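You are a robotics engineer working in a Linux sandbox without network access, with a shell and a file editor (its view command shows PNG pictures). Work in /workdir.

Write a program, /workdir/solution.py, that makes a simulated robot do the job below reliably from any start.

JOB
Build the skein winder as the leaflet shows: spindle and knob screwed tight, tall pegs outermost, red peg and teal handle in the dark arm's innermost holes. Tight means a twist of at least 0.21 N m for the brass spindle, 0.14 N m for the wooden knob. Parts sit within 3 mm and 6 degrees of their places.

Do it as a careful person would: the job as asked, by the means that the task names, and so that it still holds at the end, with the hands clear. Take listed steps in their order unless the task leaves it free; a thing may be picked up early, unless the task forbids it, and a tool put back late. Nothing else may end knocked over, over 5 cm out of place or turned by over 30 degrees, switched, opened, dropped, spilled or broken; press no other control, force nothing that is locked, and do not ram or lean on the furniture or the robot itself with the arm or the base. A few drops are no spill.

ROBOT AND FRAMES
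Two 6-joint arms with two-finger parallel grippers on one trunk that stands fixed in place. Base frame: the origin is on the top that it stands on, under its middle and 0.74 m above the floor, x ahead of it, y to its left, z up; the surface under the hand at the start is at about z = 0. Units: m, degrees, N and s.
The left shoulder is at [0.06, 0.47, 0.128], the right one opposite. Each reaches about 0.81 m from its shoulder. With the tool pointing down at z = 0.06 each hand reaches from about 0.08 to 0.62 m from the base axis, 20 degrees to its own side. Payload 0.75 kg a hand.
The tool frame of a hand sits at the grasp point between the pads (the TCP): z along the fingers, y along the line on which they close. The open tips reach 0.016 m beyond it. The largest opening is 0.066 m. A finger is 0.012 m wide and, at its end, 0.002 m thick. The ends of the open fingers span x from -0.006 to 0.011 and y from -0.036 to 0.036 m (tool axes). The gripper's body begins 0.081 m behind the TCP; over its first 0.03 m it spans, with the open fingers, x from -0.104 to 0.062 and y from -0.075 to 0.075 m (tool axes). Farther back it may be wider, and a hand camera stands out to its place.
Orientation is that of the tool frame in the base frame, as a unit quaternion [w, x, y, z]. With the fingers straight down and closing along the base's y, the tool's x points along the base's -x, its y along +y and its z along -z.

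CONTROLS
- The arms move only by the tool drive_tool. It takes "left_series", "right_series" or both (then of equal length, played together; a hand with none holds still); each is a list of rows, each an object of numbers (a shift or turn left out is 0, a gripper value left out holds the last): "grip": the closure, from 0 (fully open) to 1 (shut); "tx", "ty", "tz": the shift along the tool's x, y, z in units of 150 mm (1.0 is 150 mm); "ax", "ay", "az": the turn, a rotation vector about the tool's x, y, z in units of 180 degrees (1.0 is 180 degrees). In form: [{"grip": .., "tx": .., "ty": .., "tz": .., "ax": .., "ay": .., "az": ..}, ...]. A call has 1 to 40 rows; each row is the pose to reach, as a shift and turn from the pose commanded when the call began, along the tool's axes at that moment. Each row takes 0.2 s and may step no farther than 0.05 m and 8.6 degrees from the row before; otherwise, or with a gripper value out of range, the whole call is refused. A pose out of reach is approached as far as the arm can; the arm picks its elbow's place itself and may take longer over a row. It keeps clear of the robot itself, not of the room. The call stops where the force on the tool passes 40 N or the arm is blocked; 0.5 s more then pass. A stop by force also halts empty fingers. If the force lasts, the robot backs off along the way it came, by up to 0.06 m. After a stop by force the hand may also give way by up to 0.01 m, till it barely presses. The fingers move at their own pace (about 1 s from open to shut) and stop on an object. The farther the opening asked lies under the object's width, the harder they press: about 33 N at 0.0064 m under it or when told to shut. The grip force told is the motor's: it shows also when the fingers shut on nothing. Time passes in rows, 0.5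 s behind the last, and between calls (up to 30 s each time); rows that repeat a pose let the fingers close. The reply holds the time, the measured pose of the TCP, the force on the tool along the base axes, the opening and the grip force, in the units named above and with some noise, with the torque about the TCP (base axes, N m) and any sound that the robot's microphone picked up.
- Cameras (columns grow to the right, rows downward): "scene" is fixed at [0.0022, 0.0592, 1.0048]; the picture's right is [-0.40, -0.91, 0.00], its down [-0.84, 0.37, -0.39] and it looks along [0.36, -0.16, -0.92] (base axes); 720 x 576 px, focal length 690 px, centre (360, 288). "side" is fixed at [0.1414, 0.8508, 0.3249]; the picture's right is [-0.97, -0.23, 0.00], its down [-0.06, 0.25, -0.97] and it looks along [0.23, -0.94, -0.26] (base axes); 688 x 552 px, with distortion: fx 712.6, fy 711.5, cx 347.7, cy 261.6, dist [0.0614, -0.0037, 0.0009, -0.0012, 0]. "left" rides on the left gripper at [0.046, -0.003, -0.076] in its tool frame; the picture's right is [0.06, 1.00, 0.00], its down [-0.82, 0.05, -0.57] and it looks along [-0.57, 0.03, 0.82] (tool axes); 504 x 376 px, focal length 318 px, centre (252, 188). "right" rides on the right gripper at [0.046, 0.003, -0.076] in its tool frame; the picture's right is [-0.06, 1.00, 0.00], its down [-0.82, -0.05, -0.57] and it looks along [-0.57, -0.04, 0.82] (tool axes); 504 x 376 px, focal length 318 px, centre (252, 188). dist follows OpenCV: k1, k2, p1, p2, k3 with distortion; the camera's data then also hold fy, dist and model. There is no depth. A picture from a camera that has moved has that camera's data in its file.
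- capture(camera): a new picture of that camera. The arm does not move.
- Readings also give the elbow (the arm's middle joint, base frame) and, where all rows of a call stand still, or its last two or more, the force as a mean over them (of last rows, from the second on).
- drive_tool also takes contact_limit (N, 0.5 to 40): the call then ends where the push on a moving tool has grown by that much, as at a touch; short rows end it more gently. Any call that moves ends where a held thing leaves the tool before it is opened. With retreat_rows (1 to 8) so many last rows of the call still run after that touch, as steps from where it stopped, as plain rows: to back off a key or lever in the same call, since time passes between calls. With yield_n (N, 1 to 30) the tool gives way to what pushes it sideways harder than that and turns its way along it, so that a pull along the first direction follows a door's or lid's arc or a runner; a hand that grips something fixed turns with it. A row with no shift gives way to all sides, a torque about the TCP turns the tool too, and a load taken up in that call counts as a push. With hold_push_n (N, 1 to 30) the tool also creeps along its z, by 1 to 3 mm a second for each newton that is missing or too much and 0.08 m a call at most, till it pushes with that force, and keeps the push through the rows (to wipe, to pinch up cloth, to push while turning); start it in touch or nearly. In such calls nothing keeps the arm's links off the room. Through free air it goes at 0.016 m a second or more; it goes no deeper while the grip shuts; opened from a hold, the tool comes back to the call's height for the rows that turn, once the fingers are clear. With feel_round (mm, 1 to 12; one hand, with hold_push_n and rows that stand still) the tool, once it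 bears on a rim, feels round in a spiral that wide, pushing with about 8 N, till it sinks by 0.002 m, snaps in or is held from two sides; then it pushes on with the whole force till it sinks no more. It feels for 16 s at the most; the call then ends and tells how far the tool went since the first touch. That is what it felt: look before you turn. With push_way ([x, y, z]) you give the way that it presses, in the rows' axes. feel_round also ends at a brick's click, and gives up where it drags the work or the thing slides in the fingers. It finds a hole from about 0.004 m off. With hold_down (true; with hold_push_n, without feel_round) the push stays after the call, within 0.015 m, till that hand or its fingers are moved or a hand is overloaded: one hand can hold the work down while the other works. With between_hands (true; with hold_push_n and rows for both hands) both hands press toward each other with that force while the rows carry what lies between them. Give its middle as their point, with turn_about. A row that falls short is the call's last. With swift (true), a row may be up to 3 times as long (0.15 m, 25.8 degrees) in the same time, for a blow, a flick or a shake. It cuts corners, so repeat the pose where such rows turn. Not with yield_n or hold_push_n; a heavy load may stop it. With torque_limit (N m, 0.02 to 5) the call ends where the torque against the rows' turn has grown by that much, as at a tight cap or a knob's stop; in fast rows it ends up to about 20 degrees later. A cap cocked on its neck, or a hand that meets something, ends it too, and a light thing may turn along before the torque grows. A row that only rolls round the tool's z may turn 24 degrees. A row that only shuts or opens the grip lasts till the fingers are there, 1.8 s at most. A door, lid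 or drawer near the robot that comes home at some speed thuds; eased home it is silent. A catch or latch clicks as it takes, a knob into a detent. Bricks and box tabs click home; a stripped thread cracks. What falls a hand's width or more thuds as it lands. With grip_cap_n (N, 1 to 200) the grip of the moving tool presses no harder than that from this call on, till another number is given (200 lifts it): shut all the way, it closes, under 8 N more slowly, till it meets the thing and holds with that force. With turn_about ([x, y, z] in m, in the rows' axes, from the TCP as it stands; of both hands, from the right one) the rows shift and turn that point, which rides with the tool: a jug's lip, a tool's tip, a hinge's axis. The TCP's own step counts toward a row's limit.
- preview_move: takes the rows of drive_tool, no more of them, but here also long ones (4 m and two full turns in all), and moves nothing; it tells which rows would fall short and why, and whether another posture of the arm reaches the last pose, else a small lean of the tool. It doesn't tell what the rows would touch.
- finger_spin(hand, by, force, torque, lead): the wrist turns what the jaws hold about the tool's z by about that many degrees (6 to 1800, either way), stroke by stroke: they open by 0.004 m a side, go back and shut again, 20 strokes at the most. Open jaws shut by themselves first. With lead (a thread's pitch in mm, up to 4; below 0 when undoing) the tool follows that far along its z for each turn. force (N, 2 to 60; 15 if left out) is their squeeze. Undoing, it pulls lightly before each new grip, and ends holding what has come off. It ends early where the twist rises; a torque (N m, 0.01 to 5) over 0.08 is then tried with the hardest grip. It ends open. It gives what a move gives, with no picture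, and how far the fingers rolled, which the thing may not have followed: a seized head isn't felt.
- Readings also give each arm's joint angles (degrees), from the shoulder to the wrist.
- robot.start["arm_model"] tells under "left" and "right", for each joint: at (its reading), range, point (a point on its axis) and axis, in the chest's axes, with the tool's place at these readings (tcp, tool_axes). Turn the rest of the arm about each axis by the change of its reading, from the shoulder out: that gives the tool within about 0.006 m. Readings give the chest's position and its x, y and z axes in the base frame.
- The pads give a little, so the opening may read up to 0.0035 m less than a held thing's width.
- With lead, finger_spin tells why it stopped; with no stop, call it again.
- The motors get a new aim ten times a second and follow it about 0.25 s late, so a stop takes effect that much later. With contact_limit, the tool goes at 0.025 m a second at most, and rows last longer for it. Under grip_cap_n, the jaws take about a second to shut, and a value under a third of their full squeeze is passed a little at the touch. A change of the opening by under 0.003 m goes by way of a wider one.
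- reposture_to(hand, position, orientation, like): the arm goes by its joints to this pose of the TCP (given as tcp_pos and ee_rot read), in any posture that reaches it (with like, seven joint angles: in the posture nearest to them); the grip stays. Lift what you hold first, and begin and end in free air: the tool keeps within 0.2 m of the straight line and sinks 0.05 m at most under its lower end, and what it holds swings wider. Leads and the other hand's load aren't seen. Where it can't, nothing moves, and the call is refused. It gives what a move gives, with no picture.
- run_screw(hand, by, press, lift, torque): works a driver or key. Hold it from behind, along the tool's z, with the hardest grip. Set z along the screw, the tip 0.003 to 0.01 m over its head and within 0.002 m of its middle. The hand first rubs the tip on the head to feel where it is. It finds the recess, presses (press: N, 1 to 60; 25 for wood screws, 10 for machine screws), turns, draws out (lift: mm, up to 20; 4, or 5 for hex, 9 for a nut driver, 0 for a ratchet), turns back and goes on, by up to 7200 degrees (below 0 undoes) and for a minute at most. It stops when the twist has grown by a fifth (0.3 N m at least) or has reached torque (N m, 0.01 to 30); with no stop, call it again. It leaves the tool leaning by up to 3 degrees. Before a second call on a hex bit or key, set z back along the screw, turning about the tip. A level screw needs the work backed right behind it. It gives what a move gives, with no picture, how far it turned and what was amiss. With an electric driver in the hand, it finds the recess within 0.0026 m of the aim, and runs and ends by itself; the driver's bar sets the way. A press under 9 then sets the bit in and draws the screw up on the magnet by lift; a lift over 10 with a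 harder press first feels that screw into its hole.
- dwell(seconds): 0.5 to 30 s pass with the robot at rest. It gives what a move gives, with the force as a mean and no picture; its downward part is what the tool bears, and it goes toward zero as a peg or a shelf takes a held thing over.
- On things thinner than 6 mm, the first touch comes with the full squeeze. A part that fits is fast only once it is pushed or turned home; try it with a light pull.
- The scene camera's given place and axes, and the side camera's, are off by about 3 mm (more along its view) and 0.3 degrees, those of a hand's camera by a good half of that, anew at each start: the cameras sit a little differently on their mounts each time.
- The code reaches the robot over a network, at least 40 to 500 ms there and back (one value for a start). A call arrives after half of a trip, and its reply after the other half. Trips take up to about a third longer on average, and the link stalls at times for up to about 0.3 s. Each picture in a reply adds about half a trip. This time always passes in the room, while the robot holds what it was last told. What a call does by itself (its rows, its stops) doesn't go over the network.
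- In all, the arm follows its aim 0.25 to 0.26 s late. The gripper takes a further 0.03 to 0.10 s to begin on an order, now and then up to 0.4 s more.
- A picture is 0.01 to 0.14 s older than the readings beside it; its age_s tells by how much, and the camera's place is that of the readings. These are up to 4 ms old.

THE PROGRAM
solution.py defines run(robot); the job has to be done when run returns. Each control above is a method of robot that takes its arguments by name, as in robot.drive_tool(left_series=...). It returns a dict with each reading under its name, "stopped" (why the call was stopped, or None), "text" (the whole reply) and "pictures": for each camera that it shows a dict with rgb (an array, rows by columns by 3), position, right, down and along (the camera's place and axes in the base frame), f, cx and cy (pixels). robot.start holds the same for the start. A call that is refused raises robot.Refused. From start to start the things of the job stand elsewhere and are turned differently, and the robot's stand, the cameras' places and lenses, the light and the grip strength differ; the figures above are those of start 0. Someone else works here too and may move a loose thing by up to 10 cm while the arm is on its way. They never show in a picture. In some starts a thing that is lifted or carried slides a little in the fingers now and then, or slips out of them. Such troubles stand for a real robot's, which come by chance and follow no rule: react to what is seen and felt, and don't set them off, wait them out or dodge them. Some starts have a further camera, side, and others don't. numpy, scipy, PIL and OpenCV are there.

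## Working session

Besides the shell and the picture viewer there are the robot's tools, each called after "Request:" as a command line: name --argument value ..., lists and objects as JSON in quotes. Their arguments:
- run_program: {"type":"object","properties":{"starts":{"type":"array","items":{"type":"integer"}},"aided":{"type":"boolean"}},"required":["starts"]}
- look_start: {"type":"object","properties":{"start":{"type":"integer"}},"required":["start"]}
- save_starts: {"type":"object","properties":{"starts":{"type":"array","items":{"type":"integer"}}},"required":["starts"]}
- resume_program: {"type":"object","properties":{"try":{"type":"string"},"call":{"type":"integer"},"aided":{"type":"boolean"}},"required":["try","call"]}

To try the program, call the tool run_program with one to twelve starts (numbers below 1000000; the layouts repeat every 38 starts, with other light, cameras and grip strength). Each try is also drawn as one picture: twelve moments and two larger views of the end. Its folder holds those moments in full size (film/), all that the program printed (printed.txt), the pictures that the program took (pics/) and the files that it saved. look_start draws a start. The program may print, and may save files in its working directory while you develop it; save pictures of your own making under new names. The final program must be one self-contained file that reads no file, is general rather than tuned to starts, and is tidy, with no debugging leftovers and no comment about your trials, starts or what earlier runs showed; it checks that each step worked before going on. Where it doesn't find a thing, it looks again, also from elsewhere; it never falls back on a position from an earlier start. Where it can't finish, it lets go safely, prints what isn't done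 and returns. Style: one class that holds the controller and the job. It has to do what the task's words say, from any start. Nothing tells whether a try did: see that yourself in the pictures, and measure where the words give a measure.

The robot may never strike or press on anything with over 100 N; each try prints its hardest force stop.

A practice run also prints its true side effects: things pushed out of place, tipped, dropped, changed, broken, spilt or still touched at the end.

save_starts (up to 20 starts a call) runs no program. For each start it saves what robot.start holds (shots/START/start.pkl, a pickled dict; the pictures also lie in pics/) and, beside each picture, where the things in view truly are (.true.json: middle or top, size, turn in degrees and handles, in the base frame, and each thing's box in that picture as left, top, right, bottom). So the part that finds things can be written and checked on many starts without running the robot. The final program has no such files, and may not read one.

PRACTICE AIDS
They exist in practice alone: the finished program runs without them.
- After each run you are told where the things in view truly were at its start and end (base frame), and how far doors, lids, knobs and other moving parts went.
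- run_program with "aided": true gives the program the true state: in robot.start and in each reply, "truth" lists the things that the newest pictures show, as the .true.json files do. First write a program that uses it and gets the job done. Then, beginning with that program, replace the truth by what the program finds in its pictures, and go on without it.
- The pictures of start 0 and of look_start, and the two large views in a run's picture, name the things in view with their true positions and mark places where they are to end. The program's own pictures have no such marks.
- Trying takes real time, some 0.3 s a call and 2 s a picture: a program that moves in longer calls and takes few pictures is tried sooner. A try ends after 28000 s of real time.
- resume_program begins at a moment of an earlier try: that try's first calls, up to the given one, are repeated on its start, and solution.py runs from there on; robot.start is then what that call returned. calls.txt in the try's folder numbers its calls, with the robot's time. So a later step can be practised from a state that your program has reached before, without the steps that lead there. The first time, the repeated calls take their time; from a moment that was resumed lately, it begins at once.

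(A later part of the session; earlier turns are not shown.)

```bash
cd /workdir; cat src/a_head.py; cat dev/mk.py; cat dev/harness.py
```

```text
"""Builds the skein winder with two arms.

One Kalman filter holds the poses of all parts and the errors of arms and cameras.  It is fed by
fitting the parts' outlines to pictures, and every move is planned and corrected from it.
"""
import contextlib
import itertools
from collections import Counter
from types import SimpleNamespace

import cv2
import numpy as np
from scipy.spatial import ConvexHull, cKDTree
from scipy.spatial.transform import Rotation

MM = 0.001
DEG = np.pi / 180
HANDS = ("left", "right")
OTHER = {"left": "right", "right": "left"}


# ---------------------------------------------------------------- poses

def frame(position=(0, 0, 0), rotation=np.eye(3)):
    pose = np.eye(4)
    pose[:3, :3], pose[:3, 3] = rotation, position
    return pose


def shift(x=0.0, y=0.0, z=0.0):
    return frame((x, y, z))


def screw(twist):
    """The pose of a shift and a rotation vector."""
    return frame(twist[:3], cv2.Rodrigues(np.array(twist[3:], float))[0])


def twist_of(pose):
    return np.r_[pose[:3, 3], Rotation.from_matrix(pose[:3, :3]).as_rotvec()]


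def turn(axis, angle):
    i, j = {"x": (1, 2), "y": (2, 0), "z": (0, 1)}[axis]
    pose = np.eye(4)
    pose[i, i] = pose[j, j] = np.cos(angle)
    pose[j, i], pose[i, j] = np.sin(angle), -np.sin(angle)
    return pose


def inv(pose):
    return frame(-pose[:3, :3].T @ pose[:3, 3], pose[:3, :3].T)


def apply(pose, points):
    return np.asarray(points) @ pose[:3, :3].T + pose[:3, 3]


def adjoint(pose):
    x, y, z = pose[:3, 3]
    out = np.zeros((6, 6))
    out[:3, :3] = out[3:, 3:] = pose[:3, :3]
    out[:3, 3:] = np.array([[0, -z, y], [z, 0, -x], [-y, x, 0]]) @ pose[:3, :3]
    return out


def blend(start, end, share):
    return start @ screw(twist_of(inv(start) @ end) * share)


def heading(vector):
    return np.arctan2(vector[1], vector[0])


def wrap(angle, period=2 * np.pi):
    return (angle + period / 2) % period - period / 2


def spread(mm, degrees):
    """Standard deviations of a pose: along its axes and about them."""
    return np.r_[np.broadcast_to(mm, 3) * MM, np.broadcast_to(degrees, 3) * DEG]


def pointing(position, yaw, lean=0.0):
    """A tool that points down, leaning toward the direction yaw and closing across it."""
    return frame(position) @ turn("z", yaw) @ turn("y", np.pi - lean)


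# ---------------------------------------------------------------- the robot

SHOULDER = {"left": np.array([0.06, 0.47, 0.128]), "right": np.array([0.06, -0.47, 0.128])}
JOINT_SIGN = {"left": np.array([-1, 1, 1, -1, 1, -1]), "right": np.ones(6)}
LENS = {"left": np.array([46.45, -2.8, -76.15]) * MM, "right": np.array([46.45, 2.8, -76.15]) * MM}
UPPER_ARM, FOREARM, FOREARM_RADIUS, WRIST = np.array([0.06, 0.0, 0.3]), 0.3, 0.04, 0.2
JOINT_RANGE = np.array([[-150, -95, 26, -150, 14, -170], [150, 66, 168, 150, 122, 170]]) * DEG
DEAD_BAND = np.array([0.3, 1.5, 0.7, 0.3, 0.3, 0.3]) * DEG
ROLL_SPAN = 150 * DEG
SHOULDER_FRICTION, STIFFNESS = 1.1, 1300.0
TOUCH, SLACK = 3.5, -3.5
FULL_OPENING, FINGER_TIP = 0.066, 0.016
DRIFT = spread(0.35, 0.15)
ROW_UNITS = np.repeat([0.15, np.pi], 3)
GOOD_FIT, AMPLE_ROOM = 0.45, 0.035
TABLE = ((-0.03, -0.58), (0.74, 0.5))
BACK_OF_TABLE = 0.56
SEARCH_SPOTS = [(0.15, 0.05), (0.33, 0.05), (0.5, 0.05), (0.62, 0.2), (0.5, 0.3), (0.33, 0.3), (0.15, 0.3)]


def arm_frames(joints):
    """The frames of the six joints and of the tool, from the shoulder."""
    steps = (turn("z", joints[0]), turn("y", joints[1]), frame(UPPER_ARM) @ turn("y", joints[2] - np.pi / 2),
             shift(FOREARM) @ turn("x", joints[3]), turn("y", joints[4]), turn("x", joints[5]),
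             shift(WRIST) @ turn("y", np.pi / 2))
    return list(itertools.accumulate(steps, np.matmul))


def joint_twists(frames):
    return np.stack([adjoint(pose)[:, axis] for pose, axis in zip(frames, (5, 4, 4, 3, 4, 3))], 1)


def arm_joints(tool):
    """The joint angles for a tool pose given from the shoulder; the arm stretches toward a far one."""
    wrist = tool[:3, 3] - WRIST * tool[:3, 2]
    upper, crook = np.linalg.norm(UPPER_ARM), np.arctan2(UPPER_ARM[0], UPPER_ARM[2])
    span = np.clip(np.linalg.norm(wrist), 0.02, upper + FOREARM - 1e-6)
    rise = np.arccos((upper ** 2 + span ** 2 - FOREARM ** 2) / (2 * upper * span))
    bend = np.arccos((upper ** 2 + FOREARM ** 2 - span ** 2) / (2 * upper * FOREARM))
    waist, elbow = heading(wrist), np.pi - bend + crook
    shoulder = np.arctan2(np.hypot(*wrist[:2]), wrist[2]) - rise - crook
    rest = inv(turn("z", waist) @ turn("y", shoulder + elbow - np.pi / 2)) @ tool @ turn("y", -np.pi / 2)
    return np.array([waist, shoulder, elbow, np.arctan2(rest[1, 0], -rest[2, 0]),
                     np.arccos(np.clip(rest[0, 0], -1, 1)), np.arctan2(rest[0, 1], rest[0, 2])])


def corners(*ranges):
    return np.array(list(itertools.product(*ranges)), float) * MM


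def grid(low, high, step):
    axes = [np.linspace(a, b, int(np.ceil((b - a) / step)) + 1) for a, b in zip(low, high)]
    return np.stack(np.meshgrid(*axes), -1).reshape(-1, len(axes))


def solid(points):
    hull = ConvexHull(points)
    return SimpleNamespace(points=points[hull.vertices], planes=np.unique(hull.equations.round(6), axis=0))


def distance_to(piece, points):
    """A lower bound on the distance of the nearest of the points from a convex solid."""
    return (points @ piece.planes[:, :3].T + piece.planes[:, 3]).max(1).min()


def column(x, y, radius, height):
    return np.array([(x + radius * np.cos(a), y + radius * np.sin(a), z)
                     for a in np.arange(0, 2 * np.pi, 0.025 / max(radius, 0.025)) for z in np.arange(height, 0, -0.03)])


FINGER = (np.vstack([corners((-6, 11), (0, 3), (16,)), corners((-26, 26), (0, 27), (-45,))]),
          corners((-28, 28), (0, 45), (-45, -72)))
PALM = [solid(corners(*box)) for box in (((-30, 40), (-78, 78), (-72, -102)), ((-104, 0), (-28, 28), (-81, -140)),
                                         ((-45, 62), (-40, 40), (-81, -230)))]
TIP_EDGE = corners((-6, 6), (0,), (16,))
FINGERS = {side: [solid(piece * [1, side, 1]) for piece in FINGER] for side in (-1, 1)}
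HAND_CLOUD = np.vstack([grid(piece.points.min(0), piece.points.max(0), 0.03) for piece in PALM]
                       + [corners((-16, 16), (-20, 20), (-15,)), corners((-28, 28), (-50, 0, 50), (-50,)), TIP_EDGE])
FOREARM_CLOUD = grid((-FOREARM, -0.035, -0.035), (0, 0.035, 0.035), 0.04)


# ---------------------------------------------------------------- the parts

def bar(colour, length, width, height, notch=0.0, notch_up=True, holes=()):
    """A bar along x with its underside at z = 0, with a halving notch; holes are (x, y, radius)."""
    end, side, top, cut, mid = length / 2 * MM, width / 2 * MM, height * MM, notch / 2 * MM, height / 2 * MM
    lap = (0, mid) if notch_up else (mid, top)
    if not notch:
        outline, lap = [(-end, 0), (end, 0), (end, top), (-end, top)], (0, top)
        boxes = [((-end, -side, 0), (end, side, top))]
    else:
        outline = [(-end, 0), (end, 0), (end, top), (cut, top), (cut, mid), (-cut, mid), (-cut, top), (-end, top)]
        outline = [(x, z if notch_up else top - z) for x, z in outline]
        boxes = [((-end, -side, 0), (-cut, side, top)), ((cut, -side, 0), (end, side, top)),
                 ((-cut, -side, lap[0]), (cut, side, lap[1]))]
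    return SimpleNamespace(
        colour=colour, profile=None, outline=outline, boxes=boxes, end=end, side=side, top=top, rests=[np.eye(4)],
        halo=np.array([(x * end, y * (side + 0.007), top) for x in np.linspace(-0.9, 0.9, 7) for y in (-1, 1)]
                      + [(x * (end + d), 0, top) for x in (-1, 1) for d in (0.008, 0.016, 0.024)]),
        box=solid(corners((-length / 2, length / 2), (-width / 2, width / 2), (0, height))),
        rings=[(x * MM, y * MM, top if x or y else lap[1], r * MM) for x, y, r in holes],
        core=grid((-0.9 * end, -0.6 * side, 0.8 * top), (0.9 * end, 0.6 * side, 0.8 * top), 0.025),
        cloud=np.vstack([grid((low[0], low[1], high[2]), high, 0.01) for low, high in boxes]))


def leaflet():
    """A sheet that leans back, known by its twelve brown pictures on white."""
    sheet = bar("print", 297, 420, 1)
    sheet.rests = [turn("y", -62 * DEG) @ shift(sheet.end)]
    sheet.core = corners((-105, -20, 62), (-152, -51, 51, 152), (1,))
    sheet.halo = np.vstack([corners((-142, 118, 142), (-150, -75, 0, 75, 150), (1,)),
                            corners((-105, -20, 62), (-207, 207), (1,))])
    sheet.cloud = grid((-sheet.end, -sheet.side, 0), (sheet.end, sheet.side, 0), 0.02)
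    return sheet


def lying(first, second):
    """The pose of a turned part that lies on two rims, each given as (z, radius)."""
    tilt = np.pi / 2 - np.arctan2(second[1] - first[1], second[0] - first[0])
    return turn("y", tilt) @ shift(-first[1] * MM, 0, -first[0] * MM)


def turned(colour, profile, core, rests=(), bore=0.0):
    """A part turned about z; the profile is (z, radius), and the colour shows between the heights core."""
    profile = np.array([(0, 0)] + profile + [(profile[-1][0], 0)], float) * MM
    top, side = profile.max(0)
    angles = np.arange(8) * np.pi / 4
    heights = np.r_[profile[1:-1, 0], np.arange(0, top, 0.012)]
    radii = np.r_[profile[1:-1, 1], np.interp(np.arange(0, top, 0.012), *profile[1:-1].T)]
    inner = (bore * MM + side) / 2 if bore else 0.4 * side
    return SimpleNamespace(
        colour=colour, profile=profile, outline=[], boxes=[], end=side, side=side, top=top,
        box=solid(corners((-side, side), (-side, side), (0, top)) / MM),
        rings=[(0, 0, top, bore * MM)] if bore else [], rests=[np.eye(4), *rests],
        core=np.array([(inner * np.cos(a), inner * np.sin(a), z) for z in np.linspace(*core, 3) * MM for a in angles]),
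        cloud=np.array([(r * np.cos(a), r * np.sin(a), z) for z, r in zip(heights, radii) for a in angles]))


PIN = [(0, 3), (1, 3.8), (11, 3.8)]
ARM_HOLES = [(x, 0, 4.15) for x in (0, -55, 55, -95, 95, -135, 135)]
BOARD_HOLES = [(52, 55, 4.15), (52, -55, 4.15), (-20, 27.5, 4.15)]
SHAPES = {
    "foot": bar("pale", 220, 36, 20, 37, True, [(0, 0, 7)]),
    "cross foot": bar("dark", 220, 36, 20, 37, False, [(0, 0, 4.5)]),
    "pale arm": bar("pale", 300, 30, 16, 30.8, True, ARM_HOLES),
    "dark arm": bar("dark", 300, 30, 16, 30.8, False, ARM_HOLES),
    "board": bar("board", 275, 160, 18, holes=BOARD_HOLES),
    "leaflet": leaflet(),
    "spindle": turned("brass", [(0, 3), (1, 3.8), (16, 3.8), (16, 13.7), (38, 13.7), (38, 3.9), (60.5, 3.9), (60.5, 3),
                                (67, 3), (69, 1.9)], (21, 33), [lying((16, 13.7), (38, 13.7))]),
    "knob": turned("dark", [(0, 15), (12, 15), (18, 9), (20, 4)], (4, 13),
                   [shift(z=0.02) @ turn("y", np.pi), lying((0, 15), (12, 15))]),
    "red peg": turned("red", PIN + [(11, 6.5), (36, 6.5), (42, 9), (48, 5)], (17, 42),
                      [lying((11, 6.5), (42, 9))]),
    "handle": turned("teal", PIN + [(11, 7.6), (25, 7.8), (42, 11.8), (58, 12), (67, 6)], (22, 58),
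                     [lying((11, 7.6), (42, 11.8))]),
}
SHAPES["knob"].rings = [(0, 0, 0, 3.1 * MM)]
WASHERS = {"first washer": (-101, 35, 26), "second washer": (-101, -35, 26)}
TALL_PEGS = {f"tall peg {k + 1}": (x, y, 7)
             for k, (x, y) in enumerate([(52.5, 0), (112.5, 55), (112.5, 0), (112.5, -55)])}
SHAPES.update(dict.fromkeys(WASHERS, turned("white", [(0, 14), (3, 14)], (2, 3), bore=4.4)))
SHAPES.update(dict.fromkeys(TALL_PEGS, turned("tan", PIN + [(11, 7), (83, 7), (93, 9), (99, 5)],
                                              (25, 90), [lying((11, 7), (93, 9))])))
BARS = ("foot", "cross foot", "pale arm", "dark arm")
SMALL_PARTS = ("spindle", "red peg", "handle", "knob")
PEGS = (*TALL_PEGS, "red peg", "handle")


def fitting(part, on, place, gate=0, snug=4, play=4):
    """A step of the job.  Heights above the part's place, in mm: where it can first catch (gate), and how high
    it may be when it has gone in (snug) and when it has been let go (play)."""
    return SimpleNamespace(part=part, on=on, place=place, spin=np.eye(4), gate=gate * MM, snug=snug * MM,
                           play=play * MM)


def leaflet_steps():
    across = turn("z", np.pi / 2)
    holes = [*itertools.product(("pale arm", "dark arm"), (0.135, -0.135)), ("dark arm", 0.055), ("dark arm", -0.055)]
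    return [
        fitting("foot", None, None),
        fitting("cross foot", "foot", across, 20, 3, 3.5),
        fitting("spindle", "cross foot", shift(z=0.004), 16, 10, 10),
        fitting("first washer", "spindle", shift(z=0.038), 31, 6, 2.5),
        fitting("pale arm", "spindle", shift(z=0.041), 28, 3, 3.5),
        fitting("dark arm", "pale arm", across, 20, 3, 3.5),
        fitting("second washer", "spindle", shift(z=0.057), 12, 1.5, 1.5),
        fitting("knob", "spindle", shift(z=0.061), 8, 10, 10),
        *(fitting(peg, arm, shift(x, 0, 0.005), 11, 4, 5) for peg, (arm, x) in zip(PEGS, holes)),
    ]


FAINT = dict.fromkeys(TALL_PEGS, 2.5)
TIGHT = {"spindle": 0.21, "knob": 0.14}
SEARCH = MM * np.array([(0, 0), (0, 0), (0, 0), (0.7, 0), (-0.7, 0), (0, 0.7), (0, -0.7), (-1, 1), (1, 1), (1, -1),
                        (-1, -1), (0, 0), (1.5, 0), (-1.5, 0)])
WIDE_GAP, NARROW_GAP = 0.016, 0.009
PRESS_OPENING, PRESS_MOMENT = 0.003, 0.52
ARM_HEADING, ARM_SWEEP = 125 * DEG, 0.18
# Where a part is gripped along its axis, and how far the fingertips reach beyond that: by choice, and at least.
GRIPS = {"spindle": [(31, 7, 5)], "knob": [(7, 4.5, 3)], "red peg": [(42, 9, 4)], "handle": [(50, 9, 5)],
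         **dict.fromkeys(TALL_PEGS, [(93, 9, 4), (52, 7, 3), (28, 7, 3)]), **dict.fromkeys(WASHERS, [(1.5, 2.7, 1)])}


def holds_on(name):
    """The ways to hold a part, as (cost, tool pose in the part's frame)."""
    shape, holds = SHAPES[name], []
    if name in BARS:
        for lean in np.array([0, -15, -30, 15, 30]) * DEG:
            tips = pointing((shape.side + 0.017 + 0.015 * max(lean, 0), 0, 0.003 + 0.008 * abs(np.sin(lean))), 0, lean)
            holds.append((0.3 + abs(lean) + 2 * max(lean, 0), tips @ shift(z=-FINGER_TIP)))
        return [(-0.7, pointing((0, 0, 0.0022 + FINGER_TIP), 0))] * (shape.colour == "pale") + holds
    leans = sorted(range(-36, 37, 12) if name in WASHERS else range(-96, 97, 12), key=abs)
    leans += [132, -132] * (name == "knob")
    for lean, (height, *depths) in itertools.product(np.array(leans) * DEG, np.array(GRIPS[name]) * MM):
        rise = 0.003 * abs(np.sin(lean)) * (name == "knob" and abs(lean) < np.pi / 2)
        for shallow, beyond in enumerate(depths):
            hold = pointing((0, 0, height + rise), 0, lean) @ shift(z=beyond - FINGER_TIP)
            x, _, z = apply(inv(hold), [0, 0, -0.01 * (name in PEGS)]) - LENS["right"]
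            unseen = np.clip(((14 if name in PEGS else 10) - np.arctan2(-x, z) / DEG) / 4, 0, 2 + (name in PEGS))
            if name in PEGS:
                x, _, z = apply(hold, LENS["right"])
                unseen += np.clip(2 - (abs(x) * shape.top / max(z, 0.01) - shape.side) / 0.004, lean < 0, 2)
            holds.append((abs(lean) + 2 * (lean != 0 and name in TIGHT) + shallow + unseen - 3 * height, hold))
    return holds


# Ranges of hue (degrees), saturation and log brightness, with the table as the neutral.
COLOURS = {
    "pale": ((0, 15), (0.22, 0.9), (-0.6, 0.6)), "dark": ((-22, 2), (0.17, 0.8), (-1.8, -0.35)),
    "board": ((-4, 10), (0.3, 0.9), (-1.3, -0.25)), "tan": ((1, 18), (0.25, 0.9), (-1.1, 0.4)),
    "brass": ((10, 30), (0.6, 3.0), (-1.6, 0.9)), "red": ((-42, -18), (0.55, 3.0), (-1.9, 0.3)),
    "teal": ((125, 178), (0.4, 3.0), (-2.0, 0.3)), "white": ((-200, 200), (-1, 0.18), (-1.3, 0.8)),
    "glint": ((12, 60), (0.06, 3.0), (0.02, 2.0)), "table": ((-200, 200), (-1, 0.16), (-9, 9)),
    "robot": ((-200, 200), (-1, 0.17), (-5, -0.75)),
}


def outline_points(shape, eye, step):
    """Points on the edges and contours that a shape may show to an eye, and their directions."""
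    points, tangents = [], []

    def line(a, b):
        a, way = np.array(a), np.subtract(b, a)
        count = max(2, int(np.linalg.norm(way) / step))
        points.append(a + np.outer((np.arange(count) + 0.5) / count, way))
        tangents.append(np.tile(way / np.linalg.norm(way), (count, 1)))

    angles = np.arange(48) * np.pi / 24
    out = np.stack([np.cos(angles), np.sin(angles), 0 * angles], 1)
    around = np.cross([0, 0, 1], out)
    for (x0, z0), (x1, z1) in zip(shape.outline, shape.outline[1:] + shape.outline[:1]):
        line((x0, -shape.side, z0), (x0, shape.side, z0))
        for y in (-shape.side, shape.side):
            line((x0, y, z0), (x1, y, z1))
    for x, y, z, radius in shape.rings:
        if (eye[2] > z) == (z > 0):
            points.append(out * radius + [x, y, z])
            tangents.append(around)
    if shape.profile is not None:
        ways = np.diff(shape.profile, axis=0)
        ways /= np.linalg.norm(ways, axis=1)[:, None]
        for k, (z, radius) in enumerate(shape.profile[1:-1], 1):
            ring = out * radius + [0, 0, z]
            facing = [((eye - ring) * out).sum(1) * rise > (eye[2] - z) * flare for rise, flare in ways[k - 1:k + 1]]
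            bend = ways[k - 1, 0] * ways[k, 1] - ways[k - 1, 1] * ways[k, 0]
            shows = (facing[0] != facing[1]) & (bend < 0) | facing[0] & facing[1] & (bend < -0.8)
            points.append(ring[shows])
            tangents.append(around[shows])
            rise, flare = ways[k]
            graze = (radius + flare / max(rise, 1e-6) * (eye[2] - z)) / (np.hypot(*eye[:2]) + 1e-9)
            if rise > 0.05 and abs(graze) < 1:
                for angle in heading(eye) + np.arccos(graze) * np.array([-1, 1]):
                    line(*[(r * np.cos(angle), r * np.sin(angle), h) for h, r in shape.profile[k:k + 2]])
    return np.vstack(points), np.vstack(tangents)


def hidden_by(shape, eye, points, skin=0.00015):
    """Which of the points the shape hides from the eye; all are given in the shape's frame."""
    rays = np.where(np.abs(points - eye) < 1e-9, 1e-9, points - eye)
    hidden = np.zeros(len(points), bool)
    for low, high in shape.boxes:
        a, b = (np.array(low) + skin - eye) / rays, (np.array(high) - skin - eye) / rays
        enter, leave = np.minimum(a, b).max(1), np.maximum(a, b).min(1)
        hidden |= (enter < leave) & (enter < 1) & (leave > 0)
    for (z0, r0), (z1, r1) in itertools.pairwise([] if shape.profile is None else shape.profile):
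        if z1 > z0:
            a, b = (z0 + skin - eye[2]) / rays[:, 2], (z1 - skin - eye[2]) / rays[:, 2]
            enter, leave = np.maximum(np.minimum(a, b), 0), np.minimum(np.maximum(a, b), 1)
            flare = (r1 - r0) / (z1 - z0)
            radius, growth = r0 - skin + flare * (eye[2] - z0), flare * rays[:, 2]
            square = (rays[:, :2] ** 2).sum(1) - growth ** 2
            linear = rays[:, :2] @ eye[:2] - radius * growth
            for t in (enter, leave, np.clip(-linear / (square + 1e-15), enter, leave)):
                hidden |= (enter < leave) & (square * t * t + 2 * linear * t + eye[:2] @ eye[:2] < radius ** 2)
    return hidden


# ---------------------------------------------------------------- pictures

def camera_pose(picture):
    left, _, right = np.linalg.svd(np.stack([picture["right"], picture["down"], picture["along"]], 1))
    return frame(picture["position"], left @ right)


def tones(rgb):
    """Log brightness and two colour contrasts."""
    red, green, blue = np.moveaxis(np.log(rgb.astype(np.float32) + 6), -1, 0)
    return np.stack([(red + green + blue) / 3, red - blue, green - (red + blue) / 2], -1)


def colour_match(tone, colour):
    values = np.degrees(np.arctan2(tone[..., 2], tone[..., 1])), np.hypot(tone[..., 1], tone[..., 2]), tone[..., 0]
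    match = 1.0
    for value, (low, high), soft in zip(values, COLOURS[colour], (6, 0.12, 0.25)):
        match = match * np.clip(np.minimum(value - low, high - value) / soft + 0.5, 0, 1)
    return match.astype(np.float32)


def sample(image, pixels, outside=0.0):
    flat = pixels.reshape(-1, pixels.shape[-2], 2).astype(np.float32)
    values = cv2.remap(image, flat, None, cv2.INTER_LINEAR, borderValue=(outside,) * 4)
    return values.reshape(pixels.shape[:-1] + image.shape[2:])


def project(view, points):
    return points[..., :2] / np.maximum(points[..., 2:], 1e-3) * view.focal + view.centre


def back_project(view, camera, pixels, height):
    """Where the rays of pixels meet a level plane."""
    rays = np.c_[(pixels - view.centre) / view.focal, np.ones(len(pixels))] @ camera[:3, :3].T
    return camera[:3, 3] + rays * ((height - camera[2, 3]) / np.minimum(rays[:, 2], -0.05))[:, None]


def peaks(image, count, apart):
    """The pixels of the highest clear maxima."""
    rows, columns = np.nonzero((image >= cv2.dilate(image, np.ones((apart, apart)))) & (image > 0.08))
    return np.c_[columns, rows][np.argsort(-image[rows, columns])[:count]]


def pixel_motion(view, pose, points):
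    """How the pixels of a body's points move with a small twist of the body."""
    seen = apply(pose, points)
    by_point = np.zeros((len(points), 2, 3))
    by_point[:, 0, 0] = by_point[:, 1, 1] = 1
    by_point[:, :, 2] = -seen[:, :2] / seen[:, 2:]
    by_shift = by_point @ pose[:3, :3] * (view.focal / seen[:, 2])[:, None, None]
    return np.concatenate([by_shift, np.cross(points[:, None], by_shift)], 2)


def contrast(rgb):
    red, green, blue = np.moveaxis(np.log(rgb + 18), -1, 0)
    return np.stack([(red + green + blue) / 3, (red - blue) * 1.2, (red + blue - 2 * green) * 0.8], -1)


def find_edges(view, pixels, normals, reach, gain):
    """The distance to the likeliest edge along each normal, and how clear that edge is."""
    steps = np.arange(-reach - 1.5, reach + 1.51, 0.5)
    across = pixels[:, None] + normals[:, None] * steps[:, None]
    along = normals[:, None, ::-1] * [-1, 1]
    colours = sum(sample(view.rgb, np.clip(across + along * k, 0, view.size - 1)) for k in (-1, 0, 1)) / 3
    strength, slope = (np.linalg.norm(c[:, 4:] - c[:, :-4], axis=2) for c in (gain * contrast(colours), colours))
    steps = steps[2:-2]
    peak = np.zeros_like(strength)
    peak[:, 1:-1] = strength[:, 1:-1] * (strength[:, 1:-1] >= np.maximum(strength[:, 2:], strength[:, :-2]))
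    best = (np.minimum(peak, 0.35) * np.exp(-0.5 * (steps / (0.6 * reach)) ** 2)).argmax(1)
    rows = np.arange(len(best))
    near = np.clip(best[:, None] + np.arange(-3, 4), 0, len(steps) - 1)
    weight = slope[rows[:, None], near]
    weight = np.maximum(weight - 0.5 * weight.max(1)[:, None], 0) + 1e-9
    return (weight * steps[near]).sum(1) / weight.sum(1), np.clip((peak[rows, best] - 0.04) / 0.12, 0, 1)


class Setback(Exception):
    """A step did not work out."""


import glob
s=''.join(open(f).read() for f in sorted(glob.glob('/workdir/src/*.py')))
open('/workdir/dev/sol.py','w').write(s)
from dbg import *
import os, traceback
class Proxy:
    def __init__(s,r,n=0): s._r=r; s.start=r.start; s.Refused=r.Refused; s.n=n; s.truth={}; s.f=open('calls.log','w'); s.last=None
    def __getattr__(s,k):
        def f(**kw):
            s.n+=1; r=getattr(s._r,k)(**kw); s.last=r
            T=r.get('truth') or []
            if T:
                cur={}
                for t in T: cur.setdefault(t['name'],[]).append((*np.round(np.array(t['centre'])*1000).astype(int).tolist(),t.get('yaw'),t.get('tilt')))
                ch={n:v for n,v in cur.items() if s.truth.get(n)!=v}; s.truth.update(cur)
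                if ch:
                    with open('truth.log','a') as f: print(s.n,' '.join(f'{n}:{v}' for n,v in ch.items()),file=f)
            m=[l for l in r.get('text','').split('\n') if l.startswith('heard') or 'leant' in l]
            if m:
                with open('log.txt','a') as f: print(s.n,'MSG',*m,file=f)
            a={x:(len(v) if x.endswith('series') else v) for x,v in kw.items()}
            s.f.write(f"{s.n} {k} {a} :: {r.get('text','')[:1500] if k!='capture' else ''}\n"); s.f.flush()
            return r
        return f
class Dev(WinderBuilder):
    def log(s,*a):
        with open('log.txt','a') as f: print(s.robot.n,*a,file=f)
    def noted(s,view,name,fit):
        if not hasattr(view,'fits'): view.fits={}
        if fit is not None and name in s.nodes and not s.nodes[name].lost: fit.sur=s.surprise(view.camera,name,fit)
        view.fits[name]=fit
    def look(s,camera):
        before={n:s.pose(n) for n in s.parts()}; t0=s.pose(camera if camera=='scene' else camera+' tool')
        v=super().look(camera); d=(s.pose(camera if camera=='scene' else camera+' tool')-t0)[:3,3]/MM
        s.log('LOOK',camera,d.round(1),' '.join(f"{n[:2]+n[-1]}{'' if v.seen.get(n) else '!' if v.seen.get(n) is False else '?'}:{f.score:.2f}/{getattr(f,'sur',0):.0f}/c{f.colour*10:.0f}" for n,f in getattr(v,'fits',{}).items() if f))
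        cv2.imwrite(f'o_{s.robot.n:04d}_{camera}.jpg',draw(s,v,1 if camera=='scene' else 1.5))
        return v
    def settle(s,hand,goal,point=(0,0,0),within=.5*MM,height=1.5*MM,tries=10):
        n=s.robot.n; r=super().settle(hand,goal,point,within,height,tries); t=s.tool(hand)
        if within<2*MM: s.log(' settle',hand[0],s.robot.n-n,r,((apply(t,point)-apply(goal,point))/MM).round(1),(twist_of(inv(goal)@t)[3:]/DEG).round(1))
        return r
    def drive(s,hand,aims,**k):
        r=super().drive(hand,aims,**k)
        if not r: s.log('STOP',s.halted)
        return r
    def save(s,tag):
        d={k:v for k,v in s.__dict__.items() if k!='robot' and not callable(v)}; d['reply']={k:v for k,v in s.reply.items() if k!='pictures'}
        pickle.dump((s.robot.n,d),open(f'state_{tag}.pkl','wb'))
    @classmethod
    def load(c,robot,f):
        n,d=pickle.load(open(f,'rb')); s=c.__new__(c); s.__dict__.update(d); s.robot=Proxy(robot,n); return s
    def state(s,hand,tag=''):
        r=s.reply; n=s.arms[hand].holds
        s.log(tag,'F',r[hand+'_ft_force'],'T',r[hand+'_ft_torque'],'w',r[hand+'_gripper_width'],r[hand+'_finger_force'],'lag',((s.arms[hand].aim-s.arms[hand].reading)[:3,3]/MM).round(1),r['stopped'] or '')
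    def off(s,name,parent,place,tag=''):
        t=twist_of(s.offset_of(name,parent,place)); s.log(tag,name,'off',(t[:3]/MM).round(1),(t[3:]/DEG).round(1)); return t
    def text(s,tag=''):
        s.log(tag,' | '.join(l for l in s.reply['text'].split('\n') if not l.startswith(('left_','right_','chest','t:'))))
    def call(s,hand,fn,/,**k):
        s.digest(hand,getattr(s.robot,fn)(**k)); s.text(fn); s.state(hand)
    def step_note(s,tag,hand,step):
        r=s.reply; txt=''
        if step is not None:
            t=twist_of(inv(s.pose(step.on)@step.place@step.spin)@s.pose(step.part)); txt='%.1f %.1f z%.1f r%.0f %.0f %.0f'%(*t[:3]/MM,*t[3:]/DEG)
            if tag=='regripped': txt='z%.1f'%(t[2]/MM)
            txt+=' P%.0f'%s.arms[hand].push
        s.log('.',tag,txt)
    def plan_note(s,name,p,direct):
        g=p.grasp
        s.log('PART',name,p.hand[0],'held' if g is None else '%.0f z%.0f g%.0f'%(np.arccos(np.clip(-g[2,2],-1,1))/DEG*np.sign(-g[2,0]),g[2,3]/MM,(p.opening-2*SHAPES[name].side)/MM),'c%.1f'%p.cost,'' if direct else 'REST')
    def truth(s,*names):
        T={}
        for c in ('scene',):
            for i,t in enumerate(s.robot.capture(camera=c)['truth']): T[t['name'],i]=t
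        s.log('TRUE',[(k[-5:],t['centre'],t['yaw'],t['tilt']) for (k,i),t in T.items() if NAME.get(k,k) in names])
    watch=False
    def calm_note(s,n=3):
        last=None; worst=0
        for k in range(n+1):
            r=s.robot.dwell(seconds=0.5); T=[(t['yaw'],t['tilt']) for t in r.get('truth',[]) if t['name'] in ('tall peg','red peg','teal handle')]
            if last==T: break
            last=T; worst=max([worst]+[t[1] for t in T])
        else: k=99
        s.log('. CALM',k,worst); return k
    def install(s,step):
        super().install(step)
        if step.part in PEGS and s.watch:
            s.calm_note(1)
        s.log('DONE',step.part,'t=%.0f'%s.reply['t']); s.save(step.part.replace(' ','_'))
def guarded(body):
    def run(robot):
        b=Dev(Proxy(robot))
        try: body(b)
        except Exception as e:
            b.log('EXC',repr(e),' < '.join(f'{f.name}:{f.lineno}' for f in traceback.extract_tb(e.__traceback__)[::-1][:4])); b.save('exc')
    return run
def offline(path):
    n,d=pickle.load(open(path,'rb')); s=Dev.__new__(Dev); s.__dict__.update(d); s.robot=SimpleNamespace(n=n); return s
```

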